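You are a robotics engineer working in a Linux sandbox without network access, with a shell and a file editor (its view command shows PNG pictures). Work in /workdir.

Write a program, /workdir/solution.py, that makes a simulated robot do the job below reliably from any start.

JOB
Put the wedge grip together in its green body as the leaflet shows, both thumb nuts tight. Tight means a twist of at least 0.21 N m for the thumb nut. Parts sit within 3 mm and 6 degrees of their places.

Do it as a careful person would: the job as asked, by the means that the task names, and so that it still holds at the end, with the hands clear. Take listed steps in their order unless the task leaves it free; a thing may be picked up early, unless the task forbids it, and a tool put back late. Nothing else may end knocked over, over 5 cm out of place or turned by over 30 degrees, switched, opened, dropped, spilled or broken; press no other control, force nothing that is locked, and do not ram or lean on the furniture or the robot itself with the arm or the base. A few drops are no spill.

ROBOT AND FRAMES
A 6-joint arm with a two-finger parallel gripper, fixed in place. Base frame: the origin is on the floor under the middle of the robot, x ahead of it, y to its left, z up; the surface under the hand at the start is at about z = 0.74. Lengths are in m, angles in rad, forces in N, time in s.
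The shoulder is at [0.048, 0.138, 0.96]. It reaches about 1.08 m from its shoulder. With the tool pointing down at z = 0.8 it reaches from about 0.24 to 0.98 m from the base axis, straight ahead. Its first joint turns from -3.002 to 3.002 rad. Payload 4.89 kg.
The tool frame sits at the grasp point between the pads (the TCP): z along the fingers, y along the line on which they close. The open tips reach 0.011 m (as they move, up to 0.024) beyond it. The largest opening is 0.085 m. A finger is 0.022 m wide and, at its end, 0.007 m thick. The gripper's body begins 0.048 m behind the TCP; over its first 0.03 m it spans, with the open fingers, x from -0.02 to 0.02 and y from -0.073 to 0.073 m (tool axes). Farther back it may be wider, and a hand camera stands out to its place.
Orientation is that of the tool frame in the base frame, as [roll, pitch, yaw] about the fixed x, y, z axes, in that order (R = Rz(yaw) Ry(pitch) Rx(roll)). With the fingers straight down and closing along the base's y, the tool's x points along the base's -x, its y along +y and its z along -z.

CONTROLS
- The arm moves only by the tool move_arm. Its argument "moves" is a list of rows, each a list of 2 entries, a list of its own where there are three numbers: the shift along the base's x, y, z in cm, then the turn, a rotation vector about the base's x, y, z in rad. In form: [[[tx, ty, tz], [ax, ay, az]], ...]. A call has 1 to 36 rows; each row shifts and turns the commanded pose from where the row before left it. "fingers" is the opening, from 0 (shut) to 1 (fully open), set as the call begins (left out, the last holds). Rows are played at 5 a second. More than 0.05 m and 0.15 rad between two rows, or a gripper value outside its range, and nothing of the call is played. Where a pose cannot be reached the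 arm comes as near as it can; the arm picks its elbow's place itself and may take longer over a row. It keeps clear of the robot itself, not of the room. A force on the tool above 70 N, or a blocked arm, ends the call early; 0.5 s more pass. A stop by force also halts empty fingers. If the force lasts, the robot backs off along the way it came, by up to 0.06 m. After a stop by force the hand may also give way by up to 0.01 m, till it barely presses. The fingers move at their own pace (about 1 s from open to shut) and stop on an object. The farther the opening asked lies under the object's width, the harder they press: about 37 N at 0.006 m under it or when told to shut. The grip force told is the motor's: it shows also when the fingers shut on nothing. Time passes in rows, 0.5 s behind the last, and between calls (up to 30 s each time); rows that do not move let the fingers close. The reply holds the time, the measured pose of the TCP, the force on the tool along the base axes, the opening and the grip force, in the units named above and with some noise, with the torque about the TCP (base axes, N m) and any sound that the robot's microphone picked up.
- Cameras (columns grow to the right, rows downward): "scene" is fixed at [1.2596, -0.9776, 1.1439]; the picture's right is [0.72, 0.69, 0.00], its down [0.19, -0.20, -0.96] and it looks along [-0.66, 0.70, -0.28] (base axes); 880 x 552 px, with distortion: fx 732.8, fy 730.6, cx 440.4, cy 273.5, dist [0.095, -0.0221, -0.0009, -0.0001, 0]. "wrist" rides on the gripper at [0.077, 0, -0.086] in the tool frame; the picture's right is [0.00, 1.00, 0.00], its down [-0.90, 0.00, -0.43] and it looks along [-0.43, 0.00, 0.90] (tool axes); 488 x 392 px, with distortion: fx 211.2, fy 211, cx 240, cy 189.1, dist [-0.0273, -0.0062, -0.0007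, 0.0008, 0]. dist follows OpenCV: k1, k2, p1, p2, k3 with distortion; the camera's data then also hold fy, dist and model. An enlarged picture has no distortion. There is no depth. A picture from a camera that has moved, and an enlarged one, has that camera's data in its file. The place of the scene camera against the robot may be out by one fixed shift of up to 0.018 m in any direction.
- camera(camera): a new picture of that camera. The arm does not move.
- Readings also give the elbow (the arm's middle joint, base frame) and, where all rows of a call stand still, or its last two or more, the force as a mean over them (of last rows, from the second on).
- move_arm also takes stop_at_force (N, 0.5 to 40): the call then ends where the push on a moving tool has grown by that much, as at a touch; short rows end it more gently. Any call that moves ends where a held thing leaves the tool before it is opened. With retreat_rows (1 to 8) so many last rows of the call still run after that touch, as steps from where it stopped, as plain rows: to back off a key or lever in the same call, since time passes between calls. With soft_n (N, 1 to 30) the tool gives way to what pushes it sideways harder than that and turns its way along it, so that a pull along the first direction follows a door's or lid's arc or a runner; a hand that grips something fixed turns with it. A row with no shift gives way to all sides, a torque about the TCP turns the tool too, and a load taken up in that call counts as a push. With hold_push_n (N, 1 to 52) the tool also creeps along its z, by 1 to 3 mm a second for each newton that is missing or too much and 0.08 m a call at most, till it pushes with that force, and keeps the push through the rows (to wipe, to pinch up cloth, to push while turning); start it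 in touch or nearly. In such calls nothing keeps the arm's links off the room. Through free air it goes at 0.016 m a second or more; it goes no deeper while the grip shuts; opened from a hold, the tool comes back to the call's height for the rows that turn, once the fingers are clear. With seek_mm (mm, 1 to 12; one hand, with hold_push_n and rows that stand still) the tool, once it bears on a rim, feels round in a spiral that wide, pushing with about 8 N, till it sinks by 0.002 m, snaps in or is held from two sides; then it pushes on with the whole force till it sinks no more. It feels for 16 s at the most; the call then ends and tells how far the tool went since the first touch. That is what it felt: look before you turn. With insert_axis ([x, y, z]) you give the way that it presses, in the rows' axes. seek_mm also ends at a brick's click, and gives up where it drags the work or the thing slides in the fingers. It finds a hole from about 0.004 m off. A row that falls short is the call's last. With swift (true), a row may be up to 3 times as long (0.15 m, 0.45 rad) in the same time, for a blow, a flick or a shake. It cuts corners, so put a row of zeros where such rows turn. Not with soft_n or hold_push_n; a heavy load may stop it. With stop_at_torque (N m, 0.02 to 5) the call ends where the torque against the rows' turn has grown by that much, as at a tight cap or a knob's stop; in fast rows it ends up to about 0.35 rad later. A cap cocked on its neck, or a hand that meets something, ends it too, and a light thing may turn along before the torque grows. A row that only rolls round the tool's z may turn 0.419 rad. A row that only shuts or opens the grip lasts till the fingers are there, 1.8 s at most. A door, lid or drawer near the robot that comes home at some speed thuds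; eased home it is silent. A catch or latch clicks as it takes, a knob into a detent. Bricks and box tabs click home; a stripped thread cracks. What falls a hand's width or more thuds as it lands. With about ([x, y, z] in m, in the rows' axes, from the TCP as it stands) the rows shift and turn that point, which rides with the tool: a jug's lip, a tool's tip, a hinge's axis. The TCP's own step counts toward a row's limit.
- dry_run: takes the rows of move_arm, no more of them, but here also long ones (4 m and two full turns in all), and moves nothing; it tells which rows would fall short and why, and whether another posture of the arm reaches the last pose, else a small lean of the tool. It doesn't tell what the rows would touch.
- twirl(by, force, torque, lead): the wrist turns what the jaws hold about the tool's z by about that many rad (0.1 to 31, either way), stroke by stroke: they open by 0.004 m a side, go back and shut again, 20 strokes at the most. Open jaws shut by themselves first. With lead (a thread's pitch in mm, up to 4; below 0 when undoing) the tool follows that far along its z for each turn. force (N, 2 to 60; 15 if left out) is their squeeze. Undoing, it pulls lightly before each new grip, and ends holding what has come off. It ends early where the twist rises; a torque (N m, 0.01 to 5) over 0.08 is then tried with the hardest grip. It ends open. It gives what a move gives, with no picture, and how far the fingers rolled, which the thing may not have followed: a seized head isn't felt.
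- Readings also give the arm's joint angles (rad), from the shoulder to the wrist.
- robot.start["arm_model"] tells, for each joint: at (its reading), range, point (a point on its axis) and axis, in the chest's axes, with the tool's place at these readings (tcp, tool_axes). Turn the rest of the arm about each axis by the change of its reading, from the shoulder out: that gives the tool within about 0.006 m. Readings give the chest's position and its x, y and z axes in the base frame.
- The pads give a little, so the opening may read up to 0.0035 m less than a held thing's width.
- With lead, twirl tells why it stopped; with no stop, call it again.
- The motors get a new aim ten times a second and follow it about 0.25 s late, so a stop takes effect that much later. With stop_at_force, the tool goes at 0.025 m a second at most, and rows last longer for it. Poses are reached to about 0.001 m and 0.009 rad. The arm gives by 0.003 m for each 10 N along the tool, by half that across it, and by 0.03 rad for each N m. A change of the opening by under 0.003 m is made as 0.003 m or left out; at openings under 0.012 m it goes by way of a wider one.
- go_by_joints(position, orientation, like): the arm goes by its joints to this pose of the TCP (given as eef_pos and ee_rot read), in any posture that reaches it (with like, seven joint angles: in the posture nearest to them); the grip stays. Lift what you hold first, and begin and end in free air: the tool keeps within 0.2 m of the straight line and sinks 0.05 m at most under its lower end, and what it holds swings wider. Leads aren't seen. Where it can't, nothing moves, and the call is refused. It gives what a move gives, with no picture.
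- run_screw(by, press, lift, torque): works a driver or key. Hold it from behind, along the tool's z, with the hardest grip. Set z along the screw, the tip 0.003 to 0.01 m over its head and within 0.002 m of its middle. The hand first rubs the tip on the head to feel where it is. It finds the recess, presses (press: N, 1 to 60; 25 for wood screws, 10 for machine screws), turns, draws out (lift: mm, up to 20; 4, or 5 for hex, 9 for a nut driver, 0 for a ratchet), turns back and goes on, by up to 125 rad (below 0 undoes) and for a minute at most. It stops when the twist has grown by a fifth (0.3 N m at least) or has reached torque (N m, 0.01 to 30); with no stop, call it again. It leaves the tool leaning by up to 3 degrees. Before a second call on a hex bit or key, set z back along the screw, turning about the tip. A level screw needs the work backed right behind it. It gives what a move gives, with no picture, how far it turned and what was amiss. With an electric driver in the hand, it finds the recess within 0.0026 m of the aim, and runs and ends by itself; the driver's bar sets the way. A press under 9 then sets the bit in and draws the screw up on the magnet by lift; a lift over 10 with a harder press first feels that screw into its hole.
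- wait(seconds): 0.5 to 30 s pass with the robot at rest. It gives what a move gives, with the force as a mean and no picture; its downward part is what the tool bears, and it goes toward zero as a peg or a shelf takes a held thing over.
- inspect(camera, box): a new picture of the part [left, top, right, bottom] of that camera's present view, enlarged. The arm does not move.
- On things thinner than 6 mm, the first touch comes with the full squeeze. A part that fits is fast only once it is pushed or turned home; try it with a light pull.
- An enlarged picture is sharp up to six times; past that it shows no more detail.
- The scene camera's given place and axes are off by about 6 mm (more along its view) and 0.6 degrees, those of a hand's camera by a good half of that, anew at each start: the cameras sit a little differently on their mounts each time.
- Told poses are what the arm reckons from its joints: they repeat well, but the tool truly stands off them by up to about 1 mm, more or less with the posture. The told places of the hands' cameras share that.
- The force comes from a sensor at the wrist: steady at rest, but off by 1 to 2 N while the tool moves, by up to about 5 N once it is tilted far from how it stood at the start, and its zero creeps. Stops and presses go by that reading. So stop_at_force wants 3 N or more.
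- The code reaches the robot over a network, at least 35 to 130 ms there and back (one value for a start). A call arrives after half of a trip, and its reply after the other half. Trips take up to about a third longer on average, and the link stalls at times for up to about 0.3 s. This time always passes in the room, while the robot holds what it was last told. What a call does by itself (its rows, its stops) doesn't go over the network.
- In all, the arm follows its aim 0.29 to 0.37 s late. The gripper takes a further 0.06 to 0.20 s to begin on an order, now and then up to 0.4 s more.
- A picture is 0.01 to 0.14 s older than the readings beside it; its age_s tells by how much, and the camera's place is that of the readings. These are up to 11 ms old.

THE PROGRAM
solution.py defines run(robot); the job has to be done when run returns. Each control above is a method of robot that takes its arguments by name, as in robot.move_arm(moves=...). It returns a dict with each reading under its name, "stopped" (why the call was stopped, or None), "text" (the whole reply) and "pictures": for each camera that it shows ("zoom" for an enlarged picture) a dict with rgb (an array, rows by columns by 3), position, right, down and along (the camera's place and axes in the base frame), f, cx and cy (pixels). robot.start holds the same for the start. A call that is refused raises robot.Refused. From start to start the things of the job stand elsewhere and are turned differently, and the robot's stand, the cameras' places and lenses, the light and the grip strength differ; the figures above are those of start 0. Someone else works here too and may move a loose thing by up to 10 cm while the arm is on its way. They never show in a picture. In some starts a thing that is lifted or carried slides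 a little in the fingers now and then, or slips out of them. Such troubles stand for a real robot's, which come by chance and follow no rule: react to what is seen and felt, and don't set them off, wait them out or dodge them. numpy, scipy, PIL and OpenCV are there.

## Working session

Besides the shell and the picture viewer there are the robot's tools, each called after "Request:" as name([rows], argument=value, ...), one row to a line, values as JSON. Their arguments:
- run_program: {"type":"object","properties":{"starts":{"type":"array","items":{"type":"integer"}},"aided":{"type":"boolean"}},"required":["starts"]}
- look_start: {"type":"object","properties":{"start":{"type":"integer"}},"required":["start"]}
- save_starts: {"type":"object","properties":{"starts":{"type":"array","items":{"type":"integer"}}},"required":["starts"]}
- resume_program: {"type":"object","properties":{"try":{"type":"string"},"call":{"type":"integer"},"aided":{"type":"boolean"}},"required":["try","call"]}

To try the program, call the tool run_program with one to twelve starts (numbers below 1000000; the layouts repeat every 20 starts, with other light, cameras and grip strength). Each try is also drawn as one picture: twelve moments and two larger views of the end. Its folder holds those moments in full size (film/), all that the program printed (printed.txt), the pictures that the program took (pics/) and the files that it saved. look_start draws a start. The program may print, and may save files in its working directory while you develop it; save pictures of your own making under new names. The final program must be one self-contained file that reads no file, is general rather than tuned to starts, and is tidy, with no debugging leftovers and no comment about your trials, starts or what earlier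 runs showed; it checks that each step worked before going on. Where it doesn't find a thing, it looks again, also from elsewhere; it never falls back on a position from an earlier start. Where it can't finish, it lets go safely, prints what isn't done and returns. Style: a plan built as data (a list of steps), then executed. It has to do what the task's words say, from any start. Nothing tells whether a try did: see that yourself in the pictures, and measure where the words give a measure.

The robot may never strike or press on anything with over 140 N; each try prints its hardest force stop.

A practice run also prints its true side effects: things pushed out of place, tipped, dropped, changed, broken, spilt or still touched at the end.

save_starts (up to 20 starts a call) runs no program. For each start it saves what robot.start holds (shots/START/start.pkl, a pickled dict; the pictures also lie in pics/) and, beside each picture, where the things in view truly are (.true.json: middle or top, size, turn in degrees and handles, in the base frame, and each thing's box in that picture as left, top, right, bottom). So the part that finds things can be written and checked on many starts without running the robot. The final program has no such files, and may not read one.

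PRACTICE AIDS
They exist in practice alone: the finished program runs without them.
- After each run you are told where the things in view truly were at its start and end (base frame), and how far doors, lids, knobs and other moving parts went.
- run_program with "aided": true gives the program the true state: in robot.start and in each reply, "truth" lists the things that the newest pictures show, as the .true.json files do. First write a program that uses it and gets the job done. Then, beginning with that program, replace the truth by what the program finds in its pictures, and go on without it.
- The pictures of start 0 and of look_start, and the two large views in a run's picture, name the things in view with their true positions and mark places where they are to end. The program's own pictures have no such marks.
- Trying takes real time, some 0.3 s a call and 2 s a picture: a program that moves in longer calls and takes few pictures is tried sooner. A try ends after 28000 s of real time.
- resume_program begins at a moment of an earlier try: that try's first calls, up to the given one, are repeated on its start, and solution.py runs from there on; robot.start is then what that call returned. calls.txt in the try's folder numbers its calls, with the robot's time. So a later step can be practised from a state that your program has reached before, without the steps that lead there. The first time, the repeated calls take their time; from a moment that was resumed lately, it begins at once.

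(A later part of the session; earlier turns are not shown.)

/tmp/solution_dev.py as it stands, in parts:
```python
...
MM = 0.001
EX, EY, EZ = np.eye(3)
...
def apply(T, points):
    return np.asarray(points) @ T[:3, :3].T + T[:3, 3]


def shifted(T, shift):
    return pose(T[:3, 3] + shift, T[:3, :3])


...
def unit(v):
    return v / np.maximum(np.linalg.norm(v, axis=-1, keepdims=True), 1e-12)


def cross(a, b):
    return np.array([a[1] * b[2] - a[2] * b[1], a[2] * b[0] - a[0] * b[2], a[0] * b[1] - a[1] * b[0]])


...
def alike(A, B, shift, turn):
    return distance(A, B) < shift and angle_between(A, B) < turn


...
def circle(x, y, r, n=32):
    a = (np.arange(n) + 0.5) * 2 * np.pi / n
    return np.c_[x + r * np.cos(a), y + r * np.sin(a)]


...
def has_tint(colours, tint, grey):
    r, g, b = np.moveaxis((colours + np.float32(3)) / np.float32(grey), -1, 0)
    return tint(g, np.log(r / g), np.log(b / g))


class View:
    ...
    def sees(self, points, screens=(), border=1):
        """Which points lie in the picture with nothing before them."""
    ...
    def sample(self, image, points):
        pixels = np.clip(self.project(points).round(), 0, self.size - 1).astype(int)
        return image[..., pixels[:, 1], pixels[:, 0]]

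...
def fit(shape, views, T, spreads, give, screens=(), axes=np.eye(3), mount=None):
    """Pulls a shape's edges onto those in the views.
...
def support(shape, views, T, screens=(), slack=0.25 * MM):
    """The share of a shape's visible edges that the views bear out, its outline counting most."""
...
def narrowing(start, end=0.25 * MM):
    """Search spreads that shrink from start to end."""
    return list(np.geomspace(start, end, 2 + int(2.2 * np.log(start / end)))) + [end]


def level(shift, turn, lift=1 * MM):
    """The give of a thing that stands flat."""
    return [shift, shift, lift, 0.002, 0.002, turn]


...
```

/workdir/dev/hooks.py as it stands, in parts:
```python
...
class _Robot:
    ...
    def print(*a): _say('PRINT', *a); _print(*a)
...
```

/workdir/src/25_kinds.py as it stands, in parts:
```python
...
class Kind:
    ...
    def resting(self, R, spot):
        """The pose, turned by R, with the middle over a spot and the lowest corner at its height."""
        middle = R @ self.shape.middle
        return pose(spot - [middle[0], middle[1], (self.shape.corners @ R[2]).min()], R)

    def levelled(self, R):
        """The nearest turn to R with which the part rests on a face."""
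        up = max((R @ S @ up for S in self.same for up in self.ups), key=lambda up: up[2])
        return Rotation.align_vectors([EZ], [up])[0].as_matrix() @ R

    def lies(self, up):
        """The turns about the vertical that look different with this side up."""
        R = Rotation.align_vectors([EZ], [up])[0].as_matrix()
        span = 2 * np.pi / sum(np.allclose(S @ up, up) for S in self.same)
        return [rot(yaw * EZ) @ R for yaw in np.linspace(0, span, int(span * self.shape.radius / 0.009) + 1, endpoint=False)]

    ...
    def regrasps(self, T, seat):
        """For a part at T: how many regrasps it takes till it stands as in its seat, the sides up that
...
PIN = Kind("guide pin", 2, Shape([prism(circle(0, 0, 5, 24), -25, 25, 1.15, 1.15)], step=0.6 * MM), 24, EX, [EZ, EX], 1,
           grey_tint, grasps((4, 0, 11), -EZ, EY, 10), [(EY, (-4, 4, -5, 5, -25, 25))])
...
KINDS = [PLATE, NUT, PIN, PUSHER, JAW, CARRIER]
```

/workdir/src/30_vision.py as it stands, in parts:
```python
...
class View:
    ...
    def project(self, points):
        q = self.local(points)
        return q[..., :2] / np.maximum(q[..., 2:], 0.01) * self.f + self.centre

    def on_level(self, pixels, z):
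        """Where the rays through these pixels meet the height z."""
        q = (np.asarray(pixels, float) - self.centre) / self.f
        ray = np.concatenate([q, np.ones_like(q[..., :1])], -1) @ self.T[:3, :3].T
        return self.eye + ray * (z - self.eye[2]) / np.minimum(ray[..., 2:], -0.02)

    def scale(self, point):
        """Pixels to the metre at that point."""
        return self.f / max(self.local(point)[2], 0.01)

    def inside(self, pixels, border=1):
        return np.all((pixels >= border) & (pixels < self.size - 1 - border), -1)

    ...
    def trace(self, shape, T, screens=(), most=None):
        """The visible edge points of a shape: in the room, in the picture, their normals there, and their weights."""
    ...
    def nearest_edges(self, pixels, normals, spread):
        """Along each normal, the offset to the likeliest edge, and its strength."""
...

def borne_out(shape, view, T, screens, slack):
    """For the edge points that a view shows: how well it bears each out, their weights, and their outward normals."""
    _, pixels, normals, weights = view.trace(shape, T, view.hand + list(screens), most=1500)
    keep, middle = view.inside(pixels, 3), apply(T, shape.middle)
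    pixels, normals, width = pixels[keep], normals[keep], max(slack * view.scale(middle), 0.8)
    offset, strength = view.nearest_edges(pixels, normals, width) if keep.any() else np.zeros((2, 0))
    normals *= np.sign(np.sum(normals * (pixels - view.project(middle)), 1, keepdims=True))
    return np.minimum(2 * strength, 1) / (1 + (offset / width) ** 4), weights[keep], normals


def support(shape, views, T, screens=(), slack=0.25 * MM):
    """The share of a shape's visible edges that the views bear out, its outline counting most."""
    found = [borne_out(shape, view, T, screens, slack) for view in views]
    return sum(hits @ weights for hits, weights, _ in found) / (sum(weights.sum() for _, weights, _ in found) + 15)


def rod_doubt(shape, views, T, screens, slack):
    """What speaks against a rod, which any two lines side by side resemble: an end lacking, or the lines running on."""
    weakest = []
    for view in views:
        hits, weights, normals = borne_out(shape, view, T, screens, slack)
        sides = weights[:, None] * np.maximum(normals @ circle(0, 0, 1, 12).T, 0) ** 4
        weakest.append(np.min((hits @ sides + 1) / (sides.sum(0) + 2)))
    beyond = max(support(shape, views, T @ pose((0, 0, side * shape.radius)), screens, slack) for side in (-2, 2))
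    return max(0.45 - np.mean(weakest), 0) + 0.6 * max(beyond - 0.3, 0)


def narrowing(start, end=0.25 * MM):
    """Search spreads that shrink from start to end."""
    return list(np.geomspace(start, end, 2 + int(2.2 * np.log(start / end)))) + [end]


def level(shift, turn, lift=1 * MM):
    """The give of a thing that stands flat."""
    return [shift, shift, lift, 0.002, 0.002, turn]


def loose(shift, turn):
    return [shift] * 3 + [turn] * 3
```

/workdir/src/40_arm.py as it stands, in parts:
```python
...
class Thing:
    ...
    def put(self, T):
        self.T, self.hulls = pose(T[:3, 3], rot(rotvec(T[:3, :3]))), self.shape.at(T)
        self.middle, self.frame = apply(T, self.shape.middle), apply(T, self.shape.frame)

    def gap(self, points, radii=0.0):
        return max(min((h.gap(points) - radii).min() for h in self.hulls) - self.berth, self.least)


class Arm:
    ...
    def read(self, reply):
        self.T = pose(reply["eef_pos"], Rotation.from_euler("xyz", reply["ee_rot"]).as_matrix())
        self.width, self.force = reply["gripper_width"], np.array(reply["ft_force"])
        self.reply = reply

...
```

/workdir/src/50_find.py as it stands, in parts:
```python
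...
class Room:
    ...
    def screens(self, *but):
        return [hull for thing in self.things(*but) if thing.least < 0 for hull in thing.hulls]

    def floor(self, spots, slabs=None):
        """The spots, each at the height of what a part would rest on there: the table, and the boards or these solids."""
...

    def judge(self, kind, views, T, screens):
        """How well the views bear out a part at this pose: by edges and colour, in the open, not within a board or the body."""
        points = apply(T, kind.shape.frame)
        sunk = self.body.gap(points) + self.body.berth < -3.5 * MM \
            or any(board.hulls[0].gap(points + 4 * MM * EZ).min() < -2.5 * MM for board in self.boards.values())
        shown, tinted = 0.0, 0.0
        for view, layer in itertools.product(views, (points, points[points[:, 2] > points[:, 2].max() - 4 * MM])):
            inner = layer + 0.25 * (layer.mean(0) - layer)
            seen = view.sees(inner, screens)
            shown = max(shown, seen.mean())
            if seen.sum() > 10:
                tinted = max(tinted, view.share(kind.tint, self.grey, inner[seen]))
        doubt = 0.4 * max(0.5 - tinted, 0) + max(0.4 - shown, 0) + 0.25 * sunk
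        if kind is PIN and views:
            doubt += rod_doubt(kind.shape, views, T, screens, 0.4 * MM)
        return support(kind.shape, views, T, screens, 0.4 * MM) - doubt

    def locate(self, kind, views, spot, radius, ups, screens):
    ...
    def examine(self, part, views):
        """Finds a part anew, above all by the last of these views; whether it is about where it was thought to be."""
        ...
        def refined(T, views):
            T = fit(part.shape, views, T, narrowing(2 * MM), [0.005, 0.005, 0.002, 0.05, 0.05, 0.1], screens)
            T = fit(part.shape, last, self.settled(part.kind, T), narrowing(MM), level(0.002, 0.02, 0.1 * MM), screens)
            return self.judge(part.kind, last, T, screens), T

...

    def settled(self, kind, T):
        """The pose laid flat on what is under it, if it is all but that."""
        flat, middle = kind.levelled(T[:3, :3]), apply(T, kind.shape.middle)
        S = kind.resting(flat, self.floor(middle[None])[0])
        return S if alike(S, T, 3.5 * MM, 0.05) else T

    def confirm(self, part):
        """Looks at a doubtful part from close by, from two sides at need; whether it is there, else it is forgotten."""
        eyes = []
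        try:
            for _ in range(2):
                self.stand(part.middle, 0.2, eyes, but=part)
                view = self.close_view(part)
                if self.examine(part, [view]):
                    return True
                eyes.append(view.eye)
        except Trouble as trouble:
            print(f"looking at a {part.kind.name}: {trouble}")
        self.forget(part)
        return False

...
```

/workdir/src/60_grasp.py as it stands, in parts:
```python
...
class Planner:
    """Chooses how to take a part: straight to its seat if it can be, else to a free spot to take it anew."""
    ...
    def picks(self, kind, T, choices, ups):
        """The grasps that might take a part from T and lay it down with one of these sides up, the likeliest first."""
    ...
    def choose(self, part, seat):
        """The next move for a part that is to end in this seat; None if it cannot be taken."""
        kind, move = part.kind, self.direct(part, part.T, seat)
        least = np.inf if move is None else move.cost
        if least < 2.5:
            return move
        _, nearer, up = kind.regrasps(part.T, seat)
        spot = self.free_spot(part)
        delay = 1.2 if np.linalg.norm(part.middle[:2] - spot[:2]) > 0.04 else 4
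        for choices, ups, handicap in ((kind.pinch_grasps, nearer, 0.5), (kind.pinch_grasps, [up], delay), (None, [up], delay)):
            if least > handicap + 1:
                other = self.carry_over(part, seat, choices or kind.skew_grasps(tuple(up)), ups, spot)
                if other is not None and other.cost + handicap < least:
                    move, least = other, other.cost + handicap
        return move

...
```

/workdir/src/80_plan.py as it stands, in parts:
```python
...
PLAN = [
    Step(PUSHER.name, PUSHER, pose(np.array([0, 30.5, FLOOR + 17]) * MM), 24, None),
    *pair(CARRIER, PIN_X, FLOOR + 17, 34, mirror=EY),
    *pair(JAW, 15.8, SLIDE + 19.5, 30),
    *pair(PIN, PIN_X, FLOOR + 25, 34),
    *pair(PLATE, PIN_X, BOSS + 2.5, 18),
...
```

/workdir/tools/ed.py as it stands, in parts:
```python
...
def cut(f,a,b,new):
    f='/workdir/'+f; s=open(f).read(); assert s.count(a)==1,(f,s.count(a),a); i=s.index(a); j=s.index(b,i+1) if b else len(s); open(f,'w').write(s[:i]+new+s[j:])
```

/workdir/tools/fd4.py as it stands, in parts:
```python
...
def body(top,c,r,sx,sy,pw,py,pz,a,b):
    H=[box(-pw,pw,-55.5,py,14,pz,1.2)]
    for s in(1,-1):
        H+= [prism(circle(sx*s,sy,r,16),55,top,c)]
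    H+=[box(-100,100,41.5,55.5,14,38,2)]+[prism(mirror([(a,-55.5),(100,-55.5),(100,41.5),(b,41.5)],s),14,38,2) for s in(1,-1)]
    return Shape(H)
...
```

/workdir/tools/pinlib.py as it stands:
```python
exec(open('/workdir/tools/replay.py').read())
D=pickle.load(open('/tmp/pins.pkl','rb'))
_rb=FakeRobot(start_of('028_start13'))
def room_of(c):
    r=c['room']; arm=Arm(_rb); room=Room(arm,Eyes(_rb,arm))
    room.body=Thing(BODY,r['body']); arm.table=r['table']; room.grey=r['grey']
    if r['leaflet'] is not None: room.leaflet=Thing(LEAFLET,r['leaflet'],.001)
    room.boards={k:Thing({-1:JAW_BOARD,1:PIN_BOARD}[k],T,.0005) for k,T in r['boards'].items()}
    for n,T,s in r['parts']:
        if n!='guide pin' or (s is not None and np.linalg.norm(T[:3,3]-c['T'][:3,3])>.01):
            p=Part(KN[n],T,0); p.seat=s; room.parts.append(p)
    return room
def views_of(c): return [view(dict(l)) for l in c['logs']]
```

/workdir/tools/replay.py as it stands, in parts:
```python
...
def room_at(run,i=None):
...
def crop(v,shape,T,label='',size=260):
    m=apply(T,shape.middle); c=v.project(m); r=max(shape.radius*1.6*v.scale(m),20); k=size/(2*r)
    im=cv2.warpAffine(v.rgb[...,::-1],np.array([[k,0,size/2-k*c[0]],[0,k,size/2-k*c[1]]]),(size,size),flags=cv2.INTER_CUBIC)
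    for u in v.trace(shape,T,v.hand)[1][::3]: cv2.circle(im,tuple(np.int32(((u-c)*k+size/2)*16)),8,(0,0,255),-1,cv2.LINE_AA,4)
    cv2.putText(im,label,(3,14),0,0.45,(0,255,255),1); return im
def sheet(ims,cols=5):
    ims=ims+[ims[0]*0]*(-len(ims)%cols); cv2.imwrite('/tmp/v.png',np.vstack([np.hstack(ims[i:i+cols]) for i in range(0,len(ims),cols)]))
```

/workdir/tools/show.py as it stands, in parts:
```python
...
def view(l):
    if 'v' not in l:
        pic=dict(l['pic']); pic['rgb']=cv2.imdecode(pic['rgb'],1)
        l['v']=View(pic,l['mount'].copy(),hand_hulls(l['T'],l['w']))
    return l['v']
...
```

View /tmp/v.png

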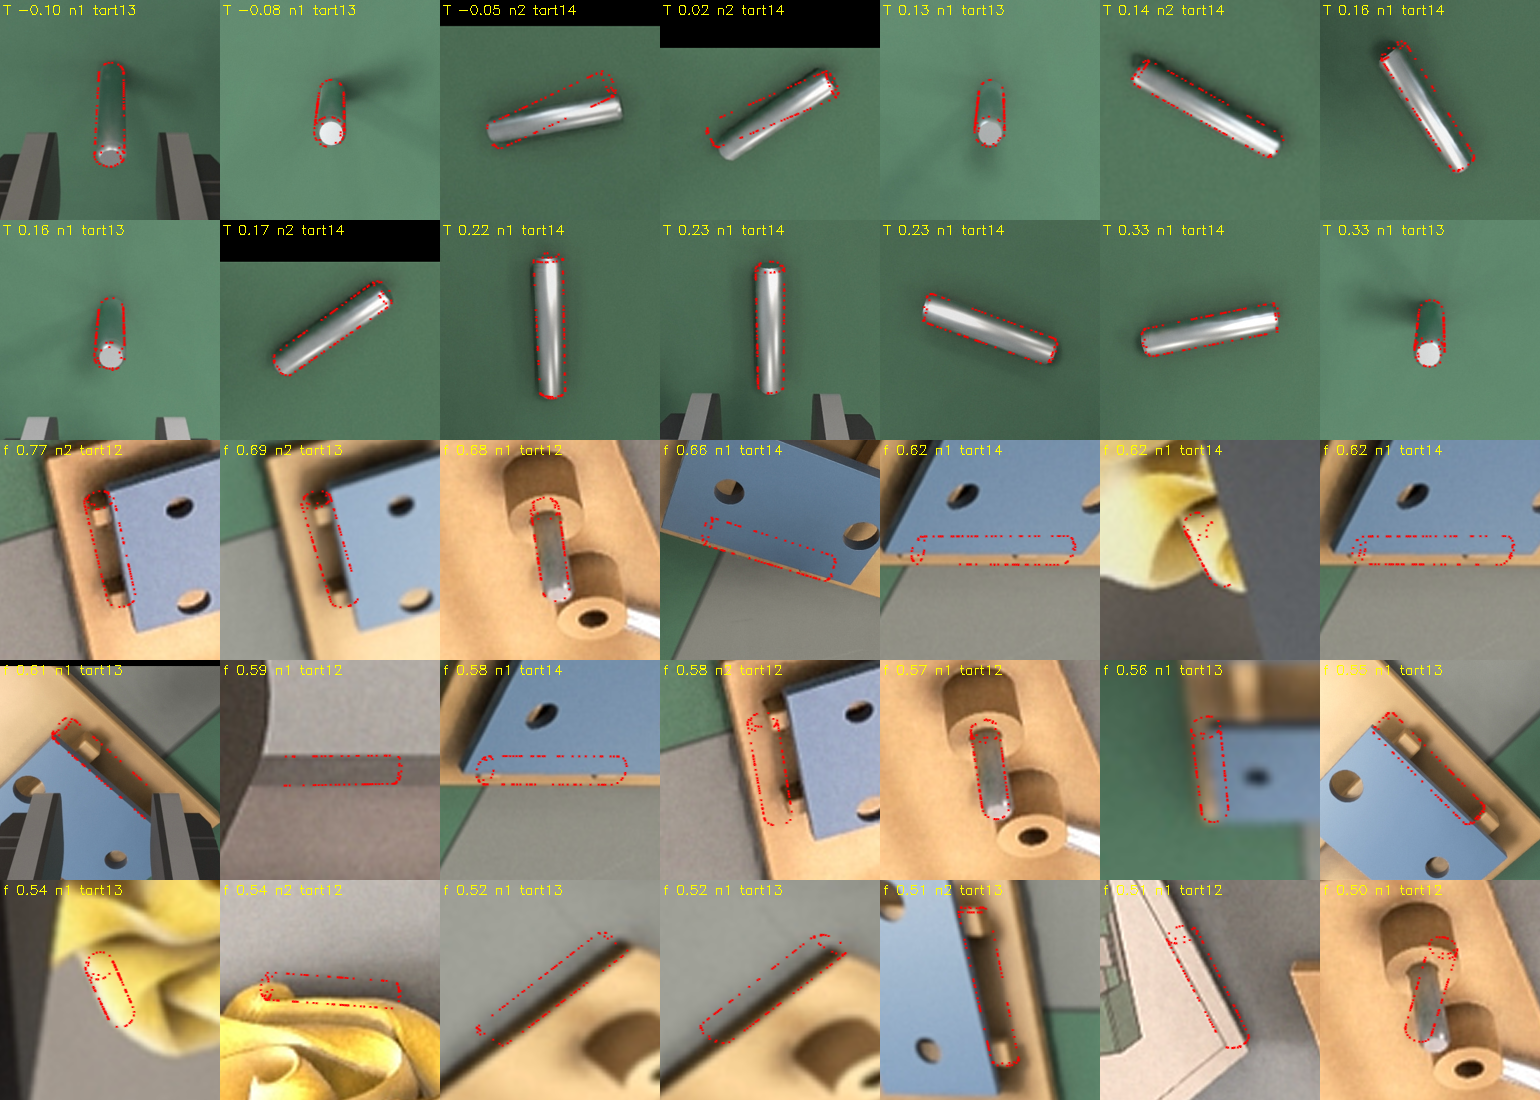

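```bash
cd /workdir && export OMP_NUM_THREADS=1 && cat > /tmp/c.py <<'E'
exec(open('/workdir/tools/pinlib.py').read())
def gleam(view,T,grey,screens):
    axis,middle=T[:3,2],T[:3,3]
    ray=unit(view.eye-middle)
    side=unit(cross(axis,ray))
    along=np.r_[np.linspace(-21,21,12),-30,30]*MM
    across=np.r_[np.linspace(-3.5,3.5,8),-7.5,7.5]*MM
    # beyond the ends, clear of the end faces
    k=abs(axis@ray); along[-2:]+=np.array([-1,1])*(5*MM*k/max(np.sqrt(1-k*k),.2))
    P=middle+along[:,None,None]*axis+across[:,None]*side
    flat=P.reshape(-1,3)
    seen=view.sees((P[:,3]+5*MM*cross(side,axis)*np.sign(cross(side,axis)@ray)),screens)
    tone=view.sample(np.moveaxis(view.tone,2,0),flat).T.reshape(14,10,3)
    grey_=has_tint((tone/16)**2-8,grey_tint,grey)
    inner=tone[:12,:8]
    d=np.minimum(*(np.linalg.norm(inner-tone[:12,k:k+1],axis=2) for k in (8,9)))*grey_[:12,:8]
    ridge=np.minimum(d.max(1)/30,1)
    r=(ridge*seen[:12]).sum()/(seen[:12].sum()+1)
    ends=[min(np.linalg.norm(tone[a,:8]-tone[b,:8],axis=1).max()/30,1) if seen[a] and seen[b] else 0.7 for a,b in ((0,12),(11,13))]
    return r,min(ends),np.median(d.max(1))
def disc(view,T,grey,screens):
    z=np.sign(T[:3,2]@(view.eye-T[:3,3]))*25
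    k=abs(T[:3,2]@unit(view.eye-T[:3,3]))
    ring=lambda r: apply(T,np.c_[circle(0,0,r,16),np.full(16,z)]*MM)
    P=np.vstack([ring(2.7),ring(7)])
    seen=view.sees(ring(2.7),screens)
    tone=view.sample(np.moveaxis(view.tone,2,0),P).T.reshape(2,16,3)
    g=has_tint((tone[0]/16)**2-8,grey_tint,grey)
    even=np.linalg.norm(tone[0]-np.median(tone[0],0),axis=1)<12
    d=np.minimum(np.linalg.norm(tone[0]-tone[1],axis=1)/30,1)
    return (d*g*even*seen).sum()/(seen.sum()+2)*(k>0.4)
for c in D:
    room=room_of(c); vs=views_of(c); sc=room.screens()
    T=c['T']
    if c['err']<.004:
        T=fit(PIN.shape,vs,T,narrowing(2*MM,.4*MM),level(.003,.1,.5*MM),sc); c['T']=T
    c['s']=room.judge(PIN,vs,T,sc)
    c['f']=np.r_[support(PIN.shape,vs,T,sc,.4*MM),rod_doubt(PIN.shape,vs,T,sc,.4*MM),np.mean([gleam(v,T,room.grey,sc) for v in vs],0),np.mean([disc(v,T,room.grey,sc) for v in vs]),abs(T[2,2])]
pickle.dump(D,open('/tmp/pins.pkl','wb'))
T=[c for c in D if c['err']<.004]; F=sorted([c for c in D if c['err']>.004],key=lambda c:-c['s'])
np.set_printoptions(precision=2)
print('sup doubt ridge ends d disc up')
for name,S in (('stand',[c for c in T if c['f'][-1]>.95]),('lie',[c for c in T if c['f'][-1]<=.95]),('ph',F)):
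    print(name,len(S)); print(np.percentile([c['f'] for c in S],[0,5,20,50,80,95,100],axis=0))
for c in sorted(F,key=lambda c:-max(c['f'][2]*c['f'][3],c['f'][5]))[:14]: print('f',round(c['s'],2),c['f'])
for c in sorted(T,key=lambda c:max(c['f'][2]*c['f'][3],c['f'][5]))[:14]: print('T',round(c['s'],2),c['f'])
sheet([crop(views_of(c)[0],PIN.shape,c['T'],f"{'T' if c['err']<.004 else 'f'} {c['s']:.2f} n{len(c['views'])} {c['run'][-6:]}",220) for c in sorted(F,key=lambda c:-max(c['f'][2]*c['f'][3],c['f'][5]))[:14]+sorted(T,key=lambda c:max(c['f'][2]*c['f'][3],c['f'][5]))[:14]],7)
E
python /tmp/c.py
```

```text
sup doubt ridge ends d disc up
stand 65
[[ 0.36  0.    0.15  0.51  0.    0.71  1.  ]
 [ 0.63  0.    0.15  0.7   0.    0.78  1.  ]
 [ 0.68  0.    0.15  0.7   0.    0.83  1.  ]
 [ 0.77  0.    0.31  0.7   0.    0.89  1.  ]
 [ 0.82  0.    0.77  1.   25.5   0.89  1.  ]
 [ 0.85  0.16  0.88  1.   33.01  0.89  1.  ]
 [ 0.86  0.19  0.88  1.   45.04  0.89  1.  ]]
lie 67
[[  0.26   0.     0.76   0.7   51.03   0.     0.  ]
 [  0.49   0.     0.86   0.7   59.63   0.     0.  ]
 [  0.59   0.     0.92   1.    85.12   0.     0.  ]
 [  0.75   0.     0.92   1.   155.97   0.     0.  ]
 [  0.84   0.07   0.92   1.   167.52   0.     0.05]
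 [  0.89   0.29   0.92   1.   184.83   0.5    0.45]
 [  0.9    0.35   0.92   1.   189.29   0.78   0.48]]
ph 138
[[  0.     0.     0.     0.11   0.     0.     0.  ]
 [  0.03   0.     0.     0.22   0.     0.     0.  ]
 [  0.38   0.05   0.     0.68   0.     0.     0.  ]
 [  0.57   0.19   0.42   0.7   22.22   0.     0.  ]
 [  0.68   0.37   0.87   1.    46.89   0.     0.14]
 [  0.79   0.43   0.92   1.    71.64   0.28   0.23]
 [  0.84   0.53   0.92   1.   157.48   0.55   0.98]]
f 0.56 [ 0.72  0.17  0.92  1.   41.91  0.2   0.14]
f 0.46 [ 0.62  0.17  0.92  1.   73.84  0.37  0.17]
f 0.33 [ 0.53  0.2   0.92  1.   35.57  0.    0.  ]
f 0.29 [ 0.55  0.17  0.92  1.   63.63  0.    0.  ]
f 0.27 [ 0.52  0.25  0.92  1.   42.55  0.15  0.  ]
f 0.36 [ 0.49  0.13  0.92  1.   56.42  0.28  0.  ]
f 0.38 [ 0.67  0.29  0.87  1.   36.64  0.01  0.  ]
f 0.55 [ 0.75  0.    0.85  1.   68.53  0.    0.02]
f -0.43 [ 0.09  0.36  0.85  1.   68.7   0.    0.  ]
f 0.43 [ 0.62  0.19  0.88  0.94 42.47  0.13  0.03]
f 0.03 [ 0.34  0.31  0.92  0.89 47.    0.21  0.  ]
f 0.36 [ 0.51  0.15  0.82  1.   36.12  0.18  0.01]
f 0.26 [ 0.4   0.14  0.81  1.   65.45  0.    0.  ]
f 0.51 [ 0.73  0.22  0.79  1.   48.09  0.11  0.05]
T 0.81 [ 0.81  0.    0.85  0.7  84.11  0.    0.01]
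T 0.34 [ 0.43  0.09  0.88  0.7  69.9   0.    0.  ]
T 0.72 [  0.72   0.     0.9    0.7  129.13   0.     0.  ]
T 0.83 [  0.83   0.     0.91   0.7  139.4    0.     0.04]
T 0.75 [ 0.75  0.    0.92  0.7  67.68  0.    0.  ]
T 0.73 [ 0.85  0.12  0.92  0.7  97.82  0.54  0.  ]
T 0.71 [  0.71   0.     0.92   0.7  179.41   0.     0.03]
T 0.78 [ 0.78  0.    0.88  0.7  43.07  0.71  1.  ]
T 0.69 [ 0.69  0.    0.74  0.69 16.87  0.72  1.  ]
T -0.04 [ 0.26  0.3   0.76  1.   65.03  0.    0.  ]
T 0.02 [ 0.3   0.27  0.76  1.   89.16  0.    0.  ]
T 0.75 [ 0.75  0.    0.88  0.7  39.41  0.77  1.  ]
T 0.77 [0.77 0.   0.48 0.51 0.   0.78 1.  ]
T 0.7 [ 0.7   0.    0.92  0.85 65.43  0.23  0.42]
```

View /tmp/v.png

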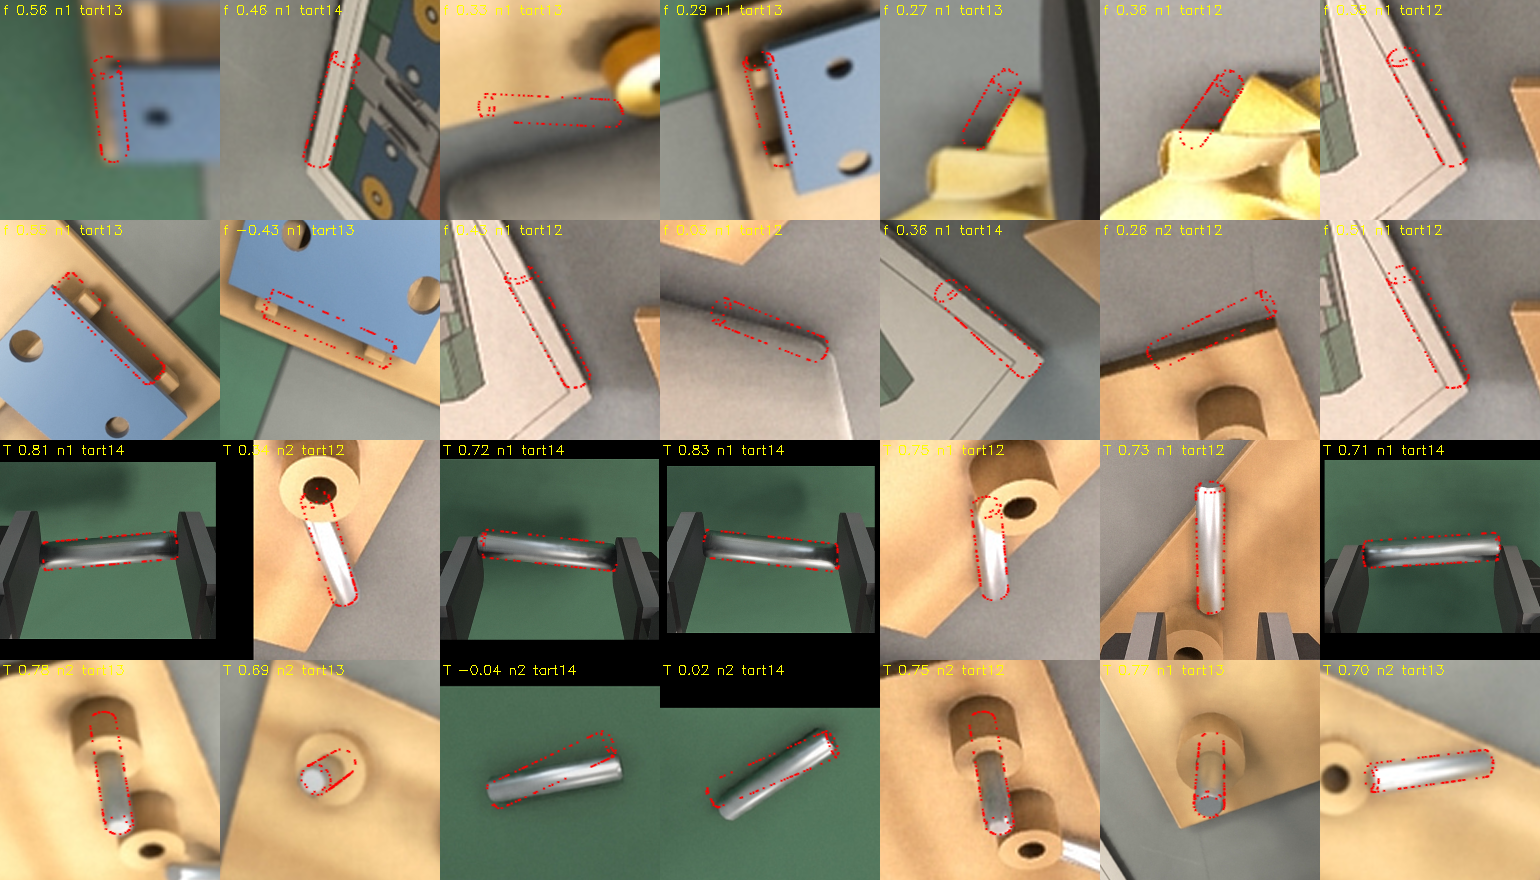

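```bash
cd /workdir && export OMP_NUM_THREADS=1 && cat > /tmp/c.py <<'E'
exec(open('/workdir/tools/pinlib.py').read())
def gleam(view,T,grey,screens,K=60,n=3):
    def stands_out(inner, outer, full):
        tone=lambda p: np.moveaxis(view.sample(np.moveaxis(view.tone,2,0),p.reshape(-1,3)),0,-1).reshape(p.shape)
        a,b=tone(inner),tone(outer)
        d=np.linalg.norm(a[:,:,None]-b[:,None],axis=3).min(2)*has_tint((a/16)**2-8,grey_tint,grey)
        return np.minimum(np.sort(d,1)[:,-min(n,d.shape[1])]/full,1)
    axis,middle=T[:3,2],T[:3,3]
    ray=unit(view.eye-middle)
    if abs(axis[2])>0.95:
        rings=[apply(T,np.c_[circle(0,0,r,16),np.full(16,25*np.sign(axis[2]))]*MM) for r in (2.7,1,7)]
        seen=view.sees(rings[0],screens)
        return stands_out(np.stack(rings[:2],1),rings[2][:,None],30)@seen/(seen.sum()+2)
    side=unit(cross(axis,ray))
    line=middle+np.outer(np.r_[-38,-34,-21:22:4,34,38]*MM,axis)
    seen=view.sees(line+5*MM*ray,screens)
    r=seen*stands_out(*(line[:,None]+np.outer(o,side)*MM for o in (np.arange(-3.5,4),(-7.5,7.5))),K)
    return r[2:-2].sum()/(seen[2:-2].sum()+1)-max(r[:2].mean(),r[-2:].mean())
for c in D:
    room=room_of(c); vs=views_of(c); sc=room.screens(); T=c['T']
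    c['g']=[np.mean([gleam(v,T,room.grey,sc,K,n) for v in vs]) for K,n in ((60,3),(40,3),(80,3),(60,2),(60,4))]
    pts=apply(T,PIN.shape.frame)
    c['sunk']=room.body.gap(pts)<-3.5*MM or any(b.hulls[0].gap(pts+4*MM*EZ).min()<-2.5*MM for b in room.boards.values())
T=[c for c in D if c['err']<.004]; F=[c for c in D if c['err']>.004]
np.set_printoptions(precision=2)
for name,S in (('stand',[c for c in T if c['f'][-1]>.95]),('lie',[c for c in T if c['f'][-1]<=.95]),('ph',F)):
    print(name,len(S)); print(np.percentile([c['g'] for c in S],[0,5,20,50,80,95,100],axis=0))
for c in D: c['n']=0.55*c['f'][0]+0.45*c['g'][0]-0.25*c['sunk']-0.4*max(0.5-c['g'][0],0)
print(np.sort([c['n'] for c in T])[:30]); print(-np.sort([-c['n'] for c in F])[:30])
sheet([crop(views_of(c)[0],PIN.shape,c['T'],f"{'T' if c['err']<.004 else 'f'} {c['n']:.2f} g{c['g'][0]:.2f} n{len(c['views'])} {c['run'][-2:]}",220) for c in sorted(F,key=lambda c:-c['n'])[:7]+sorted(T,key=lambda c:c['n'])[:14]],7)
E
python /tmp/c.py
```

```text
stand 65
[[0.75 0.75 0.75 0.75 0.75]
 [0.8  0.8  0.8  0.8  0.8 ]
 [0.83 0.83 0.83 0.83 0.83]
 [0.89 0.89 0.89 0.89 0.89]
 [0.89 0.89 0.89 0.89 0.89]
 [0.89 0.89 0.89 0.89 0.89]
 [0.89 0.89 0.89 0.89 0.89]]
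lie 67
[[ 0.   -0.08  0.02  0.01 -0.  ]
 [ 0.45  0.47  0.39  0.5   0.37]
 [ 0.74  0.84  0.66  0.8   0.71]
 [ 0.92  0.92  0.92  0.92  0.92]
 [ 0.92  0.92  0.92  0.92  0.92]
 [ 0.92  0.92  0.92  0.92  0.92]
 [ 0.92  0.92  0.92  0.92  0.92]]
ph 138
[[-0.75 -0.94 -0.56 -0.87 -0.45]
 [-0.33 -0.5  -0.25 -0.38 -0.27]
 [-0.06 -0.1  -0.05 -0.11 -0.03]
 [ 0.    0.    0.    0.    0.  ]
 [ 0.13  0.18  0.11  0.19  0.11]
 [ 0.6   0.74  0.45  0.67  0.56]
 [ 0.89  0.89  0.86  0.89  0.89]]
[0.25 0.26 0.27 0.31 0.37 0.53 0.53 0.59 0.59 0.6  0.66 0.68 0.68 0.69 0.71 0.71 0.71 0.72 0.72 0.72 0.72 0.73 0.73 0.73 0.74 0.74 0.74 0.75 0.75 0.75]
[0.75 0.71 0.7  0.69 0.64 0.63 0.58 0.52 0.51 0.49 0.49 0.46 0.45 0.45 0.44 0.43 0.41 0.32 0.31 0.29 0.29 0.28 0.26 0.26 0.26 0.26 0.25 0.25 0.25 0.25]
```

View /tmp/v.png

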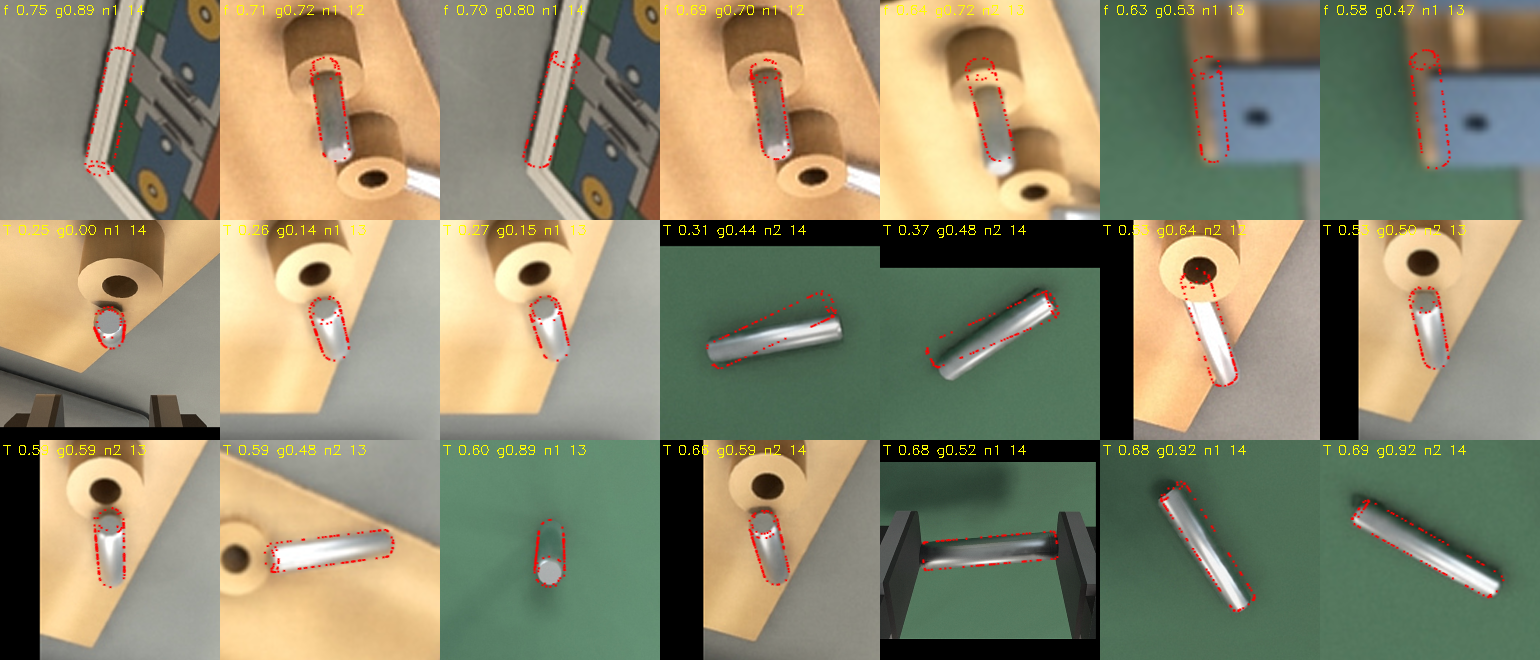

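```bash
cd /workdir && export OMP_NUM_THREADS=1 && rm -rf /tmp/src_bak3 && cp -r src /tmp/src_bak3 && cat tools/ed.py && cat > /tmp/e.py <<'E'
exec(open('/workdir/tools/ed.py').read())
s=open('/workdir/src/30_vision.py').read()
a=s.index('def borne_out('); b=s.index('def narrowing(')
s=s[:a]+'''def support(shape, views, T, screens=(), slack=0.25 * MM):
    """The share of a shape's visible edges that the views bear out, its outline counting most."""
    hits, total = 0.0, 15.0
    for view in views:
        _, pixels, normals, weights = view.trace(shape, T, view.hand + list(screens), most=1500)
        keep, width = view.inside(pixels, 3), max(slack * view.scale(apply(T, shape.middle)), 0.8)
        if keep.any():
            offset, strength = view.nearest_edges(pixels[keep], normals[keep], width)
            hits += np.minimum(2 * strength, 1) / (1 + (offset / width) ** 4) @ weights[keep]
            total += weights[keep].sum()
    return hits / total


def gleam(view, T, grey, screens):
    """How well a steel pin, whose outline mirrors what is round it, shows by its end face or by a stripe of its length."""
    def stands_out(inner, outer, full):
        a, b = (view.sample(np.moveaxis(view.tone, 2, 0), p.reshape(-1, 3)).T.reshape(p.shape) for p in (inner, outer))
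        contrast = np.linalg.norm(a[:, :, None] - b[:, None], axis=3).min(2) * has_tint((a / 16) ** 2 - 8, grey_tint, grey)
        return np.minimum(np.sort(contrast, 1)[:, -3] / full, 1)

    middle, ray = T[:3, 3], unit(view.eye - T[:3, 3])
    axis, facing = T[:3, 2], T[:3, 2] @ ray
    rings = np.stack([apply(T, np.c_[circle(0, 0, r, 16), [25 * np.sign(facing)] * 16] * MM) for r in (1, 2, 2.7, 7)], 1)
    seen = view.sees(rings[:, 2], screens) * (abs(facing) > 0.8 or abs(axis[2]) > 0.95)
    face = stands_out(rings[:, :3], rings[:, 3:], 30) @ seen / (seen.sum() + 2)
    line = middle + np.outer(np.r_[-38, -34, -21:22:4, 34, 38] * MM, axis)
    rows = line[:, None] + np.outer(np.r_[-3.5:4, -7.5, 7.5] * MM, unit(cross(axis, ray)))
    seen = view.sees(line + 5 * MM * ray, screens)
    stripe = stands_out(rows[:, :-2], rows[:, -2:], 60) * seen
    return max(face, stripe[2:-2].sum() / (seen[2:-2].sum() + 1) - max(stripe[:2].mean(), stripe[-2:].mean()))


'''+s[b:]
open('/workdir/src/30_vision.py','w').write(s)
f='/workdir/src/50_find.py'
s=open(f).read()
def sub(a,b):
    global s
    assert s.count(a)==1,a
    s=s.replace(a,b)
sub('''        doubt = 0.4 * max(0.5 - tinted, 0) + max(0.4 - shown, 0) + 0.25 * sunk
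        if kind is PIN and views:
            doubt += rod_doubt(kind.shape, views, T, screens, 0.4 * MM)
        return support(kind.shape, views, T, screens, 0.4 * MM) - doubt
''','''        score = support(kind.shape, views, T, screens, 0.4 * MM)
        if kind is PIN and views:
            tinted = np.mean([gleam(view, T, self.grey, screens) for view in views])
            score += 0.45 * (tinted - score)
        return score - 0.4 * max(0.5 - tinted, 0) - max(0.4 - shown, 0) - 0.25 * sunk
''')
sub('''self.settled(part.kind, T), narrowing(MM)''','''self.settled(part.kind, T, screens, *last), narrowing(MM)''')
sub('''    def settled(self, kind, T):
        """The pose laid flat on what is under it, if it is all but that."""
        flat, middle = kind.levelled(T[:3, :3]), apply(T, kind.shape.middle)
        S = kind.resting(flat, self.floor(middle[None])[0])
        return S if alike(S, T, 3.5 * MM, 0.05) else T
''','''    def settled(self, kind, T, screens, view):
        """The pose laid flat on what is under it, if it is all but that, or nearly and with nothing to lean on."""
        middle, points = apply(T, kind.shape.middle), apply(T, kind.shape.frame)
        spot = self.floor(middle[None])[0]
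        S = kind.resting(kind.levelled(T[:3, :3]), spot)
        if alike(S, T, 3.5 * MM, 0.05):
            return S
        if alike(S, T, 8 * MM, 0.2) and all(h.gap(points).min() > 4 * MM for h in screens if h.corners[:, 2].max() > spot[2] + MM):
            flat = apply(S, kind.shape.middle)
            return shifted(S, view.on_level(view.project(middle), flat[2]) - flat)
        return T
''')
open(f,'w').write(s)
f='/workdir/src/60_grasp.py'
s=open(f).read()
sub('''        delay = 1.2 if np.linalg.norm(part.middle[:2] - spot[:2]) > 0.04 else 4
''','''        turning = next(self.picks(kind, part.T, kind.pinch_grasps, nearer), [0])[0]
        delay = max(1.2, turning + 0.2) if np.linalg.norm(part.middle[:2] - spot[:2]) > 0.04 else 4
''')
open(f,'w').write(s)
E
python /tmp/e.py && cat > /tmp/c.py <<'E'
exec(open('/workdir/tools/pinlib.py').read())
for c in D:
    room=room_of(c); vs=views_of(c); c['s']=room.judge(PIN,vs,c['T'],room.screens())
T=sorted([c for c in D if c['err']<.004],key=lambda c:c['s']); F=sorted([c for c in D if c['err']>.004],key=lambda c:-c['s'])
print('true',np.round([c['s'] for c in T],2)[:24]); print('phantom',[(round(float(c['s']),2),len(c['views'])) for c in F][:20])
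# examine of the lying and standing pins
for run,js in (('028_start14',(119,123,124,129,131,222,224,241,246)),('028_start13',(108,171,237,363))):
    for j in js:
        L,room,i=room_at(run,j); 
        part=[p for p in room.parts if p.kind is PIN and p.seat is None]
        tr=[t for t in L[j]['truth'] if t['name']=='guide pin' and t['centre'][2]!=0.781][0]
        if not part: continue
        part=part[0]
        if abs(part.T[2,2])<.5: part.put(PIN.resting(PIN.levelled(part.T[:3,:3]),part.middle*[1,1,0]+[0,0,.74]))
        ok=room.examine(part,[view(L[j])])
        print(j,ok,np.round((part.middle-tr['centre'])*1e3,1),round(part.T[2,2],3),round(room.judge(PIN,[view(L[j])],part.T,room.screens(part)),2))
L,room,i=room_at('028_start14',119); pl=Planner(room.arm,room)
from types import SimpleNamespace
for kind in KINDS:
    st=next(s for s in PLAN if s.kind is kind); seat=room.body.T@st.seat
    for up in kind.ups:
        T=kind.resting(kind.lies(up)[0],np.array([.7,.5,.74]))
        n,nearer,_=kind.regrasps(T,seat)
        print(kind.name,up.round(1),n,round(next(pl.picks(kind,T,kind.pinch_grasps,nearer),[0])[0],2),end=' | ')
    print()
E
python /tmp/c.py
```

```text
def sub(f,a,b):
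    f='/workdir/'+f; s=open(f).read(); assert s.count(a)==1,(f,s.count(a),a); open(f,'w').write(s.replace(a,b))
def cut(f,a,b,new):
    f='/workdir/'+f; s=open(f).read(); assert s.count(a)==1,(f,s.count(a),a); i=s.index(a); j=s.index(b,i+1) if b else len(s); open(f,'w').write(s[:i]+new+s[j:])
true [0.31 0.37 0.53 0.57 0.6  0.63 0.67 0.68 0.68 0.69 0.71 0.71 0.71 0.72 0.72 0.72 0.72 0.73 0.73 0.73 0.74 0.74 0.74 0.74]
phantom [(0.75, 1), (0.71, 1), (0.7, 1), (0.69, 1), (0.64, 2), (0.63, 1), (0.58, 1), (0.53, 1), (0.52, 1), (0.51, 1), (0.49, 1), (0.49, 1), (0.46, 1), (0.45, 1), (0.45, 1), (0.44, 1), (0.43, 1), (0.41, 1), (0.38, 1), (0.32, 2)]
119 True [ 0.4 -0.1  0.1] 0.0 0.77
123 True [-0.3  0.8  0.1] 0.0 0.76
124 True [-0.3  0.7  0.1] 0.0 0.79
129 True [ 1.3 -1.6  0.1] 0.0 0.85
131 False [41.  -3.6 -0. ] -0.0 -0.18
222 True [ 0.3 -1.5  0.1] -0.0 0.71
224 True [ 0.6 -1.2  0.1] -0.0 0.71
241 True [-0.3  0.1  0.1] 0.0 0.77
246 True [  0.8  -0.6 -24.9] 1.0 0.71
108 True [ -0.2   0.4 -24.1] 1.0 0.7
171 True [ -0.    0.4 -24.1] 1.0 0.7
237 True [ -0.2   0.4 -24.1] 1.0 0.66
363 True [ 10.5   5.4 -28.2] 0.903 0.68
keeper plate [0. 0. 1.] 0 0 | 
thumb nut [0. 0. 1.] 0 0 | thumb nut [-0. -0. -1.] 2 1.47 | thumb nut [1. 0. 0.] 1 0.85 | thumb nut [0.8 0.  0.5] 1 0.68 | 
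guide pin [0. 0. 1.] 0 0 | guide pin [1. 0. 0.] 1 1.52 | 
pusher block [0. 0. 1.] 0 0 | pusher block [0. 1. 0.] 2 0.62 | pusher block [1. 0. 0.] 1 0.53 | 
toothed jaw [0. 0. 1.] 0 0 | toothed jaw [1. 0. 0.] 1 1.39 | toothed jaw [-1. -0. -0.] 1 0.72 | toothed jaw [0. 1. 0.] 1 0.48 | 
jaw carrier [0. 0. 1.] 0 0 | jaw carrier [-0. -0. -1.] 2 0.64 | jaw carrier [1. 0. 0.] 1 0.6 | jaw carrier [-1.   0.2  0. ] 1 0.67 | jaw carrier [-0. -1. -0.] 2 0.51 | jaw carrier [0. 1. 0.] 2 0.47 | 
```

```bash
cd /workdir && export OMP_NUM_THREADS=1 && cat > /tmp/e.py <<'E'
exec(open('/workdir/tools/ed.py').read())
f='src/50_find.py'
sub('src/60_grasp.py','max(1.2, turning + 0.2)','max(1.2, 2 * turning - 0.6)')
cut(f,'    def settled(','    def confirm(','''    def settled(self, kind, T, screens, view):
        """The pose laid flat on what is under it, if it is all but that, or nearly and with nothing to lean on."""
        S, propped = self.laid_flat(kind, T, screens)
        if alike(S, T, 3.5 * MM, 0.05):
            return S
        if alike(S, T, 8 * MM, 0.2) and not propped:
            middle = apply(S, kind.shape.middle)
            return shifted(S, view.on_level(view.project(apply(T, kind.shape.middle)), middle[2]) - middle)
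        return T

''')
cut(f,'    def judge(','        shown, tinted = 0.0, 0.0','''    def laid_flat(self, kind, T, screens):
        """The nearest pose to T in which a part lies flat, and whether there is something to lean on at T."""
        spot, points = self.floor(apply(T, [kind.shape.middle]))[0], apply(T, kind.shape.frame)
        propped = any(h.gap(points).min() < 4 * MM for h in screens if h.corners[:, 2].max() > spot[2] + MM)
        return kind.resting(kind.levelled(T[:3, :3]), spot), propped

    def unlikely(self, kind, T, screens):
        """Whether a part at T would be sunk in the body or a board, or aslant with nothing to lean on."""
        points, (flat, propped) = apply(T, kind.shape.frame), self.laid_flat(kind, T, screens)
        return (self.body.gap(points) + self.body.berth < -3.5 * MM or not (propped or alike(flat, T, 5 * MM, 0.12))
                or any(board.hulls[0].gap(points + 4 * MM * EZ).min() < -2.5 * MM for board in self.boards.values()))

    def judge(self, kind, views, T, screens):
        """How well the views bear out a part at this pose: by its edges and its colour, in the open."""
        points = apply(T, kind.shape.frame)
''')
sub(f,'- 0.25 * sunk','- 0.25 * self.unlikely(kind, T, screens)')
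E
python /tmp/e.py && sed -i '/^L,room,i=room_at(.028_start14.,119)/,$d' /tmp/c.py && python /tmp/c.py; cat tools/t_survey.py | head -40
```

```text
true [0.31 0.37 0.43 0.49 0.53 0.54 0.55 0.57 0.58 0.58 0.6  0.6  0.63 0.67 0.68 0.69 0.71 0.71 0.71 0.72 0.72 0.72 0.72 0.73]
phantom [(0.75, 1), (0.71, 1), (0.7, 1), (0.69, 1), (0.64, 2), (0.63, 1), (0.58, 1), (0.53, 1), (0.52, 1), (0.51, 1), (0.49, 1), (0.49, 1), (0.46, 1), (0.45, 1), (0.45, 1), (0.44, 1), (0.43, 1), (0.41, 1), (0.38, 1), (0.32, 2)]
119 True [ 0.4 -0.1  0.1] 0.0 0.77
123 True [-0.3  0.8  0.1] 0.0 0.76
124 True [-0.3  0.7  0.1] 0.0 0.79
129 True [ 1.3 -1.6  0.1] 0.0 0.85
131 False [41.  -3.6 -0. ] -0.0 -0.18
222 True [ 0.3 -1.5  0.1] -0.0 0.71
224 True [ 0.6 -1.2  0.1] -0.0 0.71
241 True [-0.3  0.1  0.1] 0.0 0.77
246 True [  0.8  -0.6 -24.9] 1.0 0.71
108 True [ -0.2   0.4 -24.1] 1.0 0.7
171 True [ -0.    0.4 -24.1] 1.0 0.7
237 True [ -0.2   0.4 -24.1] 1.0 0.66
363 True [ -0.2   0.4 -24.1] 1.0 0.62
exec(open('/workdir/tools/replay.py').read())
import resource,cProfile,pstats
def go(run):
    L,room,i=room_at(run)
    n=next(j for j,l in enumerate(L) if j>8 and l['cam']=='scene')
    views=[view(l) for l in L[:n] if l['cam']=='wrist']
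    room.parts=[]; B=room.body.T; t0=time.time()
    if room.grey is None: room.grey=np.median([table_grey(v,B[:3,3]) for v in views if v.whole],0)
    room.find_cloth(views)
    T={}
    loc=room.locate; log=[]
    def loc2(kind,v,spot,*a):
        r=loc(kind,v,spot,*a); log.append((kind.name[:5],round(r[0],2))); return r
    room.locate=loc2
    room.detect_all(views,0)
    tr={(t['name'],tuple(t['centre'])):t for l in L[:n] for t in l['truth'] or []}.values()
    bad=[]
    for p in room.parts:
        e=min([np.linalg.norm(p.middle-t['centre']) for t in tr if t['name']==p.kind.name]+[1])
        if e>.005 or not p.sure: bad.append((p.kind.name,round(e*1000),p.sure))
    print(run,f'{time.time()-t0:.0f}s',resource.getrusage(0).ru_maxrss//1000,'MB found',len(room.parts),bad,' '.join(f'{a}{b}' for a,b in log))
if sys.argv[1]=='p':
    cProfile.run('go(sys.argv[2])','/tmp/p.out'); pstats.Stats('/tmp/p.out').sort_stats('cumtime').print_stats(22)
else:
    for r in sys.argv[1:]: go(r)
```

```bash
cd /workdir && export OMP_NUM_THREADS=1 && cat > /tmp/e.py <<'E'
exec(open('/workdir/tools/ed.py').read())
f='src/50_find.py'
cut(f,'        spot, points = self.floor(apply(T, [kind','    def unlikely','''        middle, points = apply(T, [kind.shape.middle]), apply(T, kind.shape.frame)
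        base = self.floor(middle, [board.hulls[0] for board in self.boards.values()])[0, 2]
        propped = any(h.gap(points).min() < 4 * MM for h in screens if h.corners[:, 2].max() > base + MM)
        return kind.resting(kind.levelled(T[:3, :3]), self.floor(middle)[0]), propped

''')
E
python /tmp/e.py && cat > /tmp/c2.py <<'E'
exec(open('/workdir/tools/pinlib.py').read())
for c in D:
    room=room_of(c)
    if c['err']<.004 and room.unlikely(PIN,c['T'],room.screens()): print(c['run'],c['views'],c['T'][:3,3],c['T'][2,2].round(2))
E
python /tmp/c2.py; ls runs | sed -n '20,60p' | tr '\n' ' '
```

```text
028_start14 [126] [0.7214 0.4956 0.743 ] 0.09
028_start14 [127] [0.7204 0.4949 0.771 ] -0.01
028_start14 [403] [0.7199 0.4955 0.7689] 0.0
028_start14 [490] [0.7223 0.4943 0.7434] -0.09
028_start14 [491] [0.7214 0.4946 0.7422] -0.06
028_start14 [492] [0.7214 0.4934 0.7749] 0.04
028_start14 [497] [0.72   0.4946 0.7734] -0.03
011_start7 012_start0 012_start1 012_start2 012_start3 013_start2 014_start0 014_start1 014_start2 014_start3 015_start10 015_start11 015_start4 015_start6 015_start8 015_start9 016_start11 017_start0 017_start11 017_start3 018_start15 018_start16 018_start17 018_start19 019_start11 019_start15 019_start17 019_start19 020_start11 021_start11 022_start11 023_start11 024_start11 025_start7 026_start15 027_start12 027_start13 028_start13 028_start14 
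```

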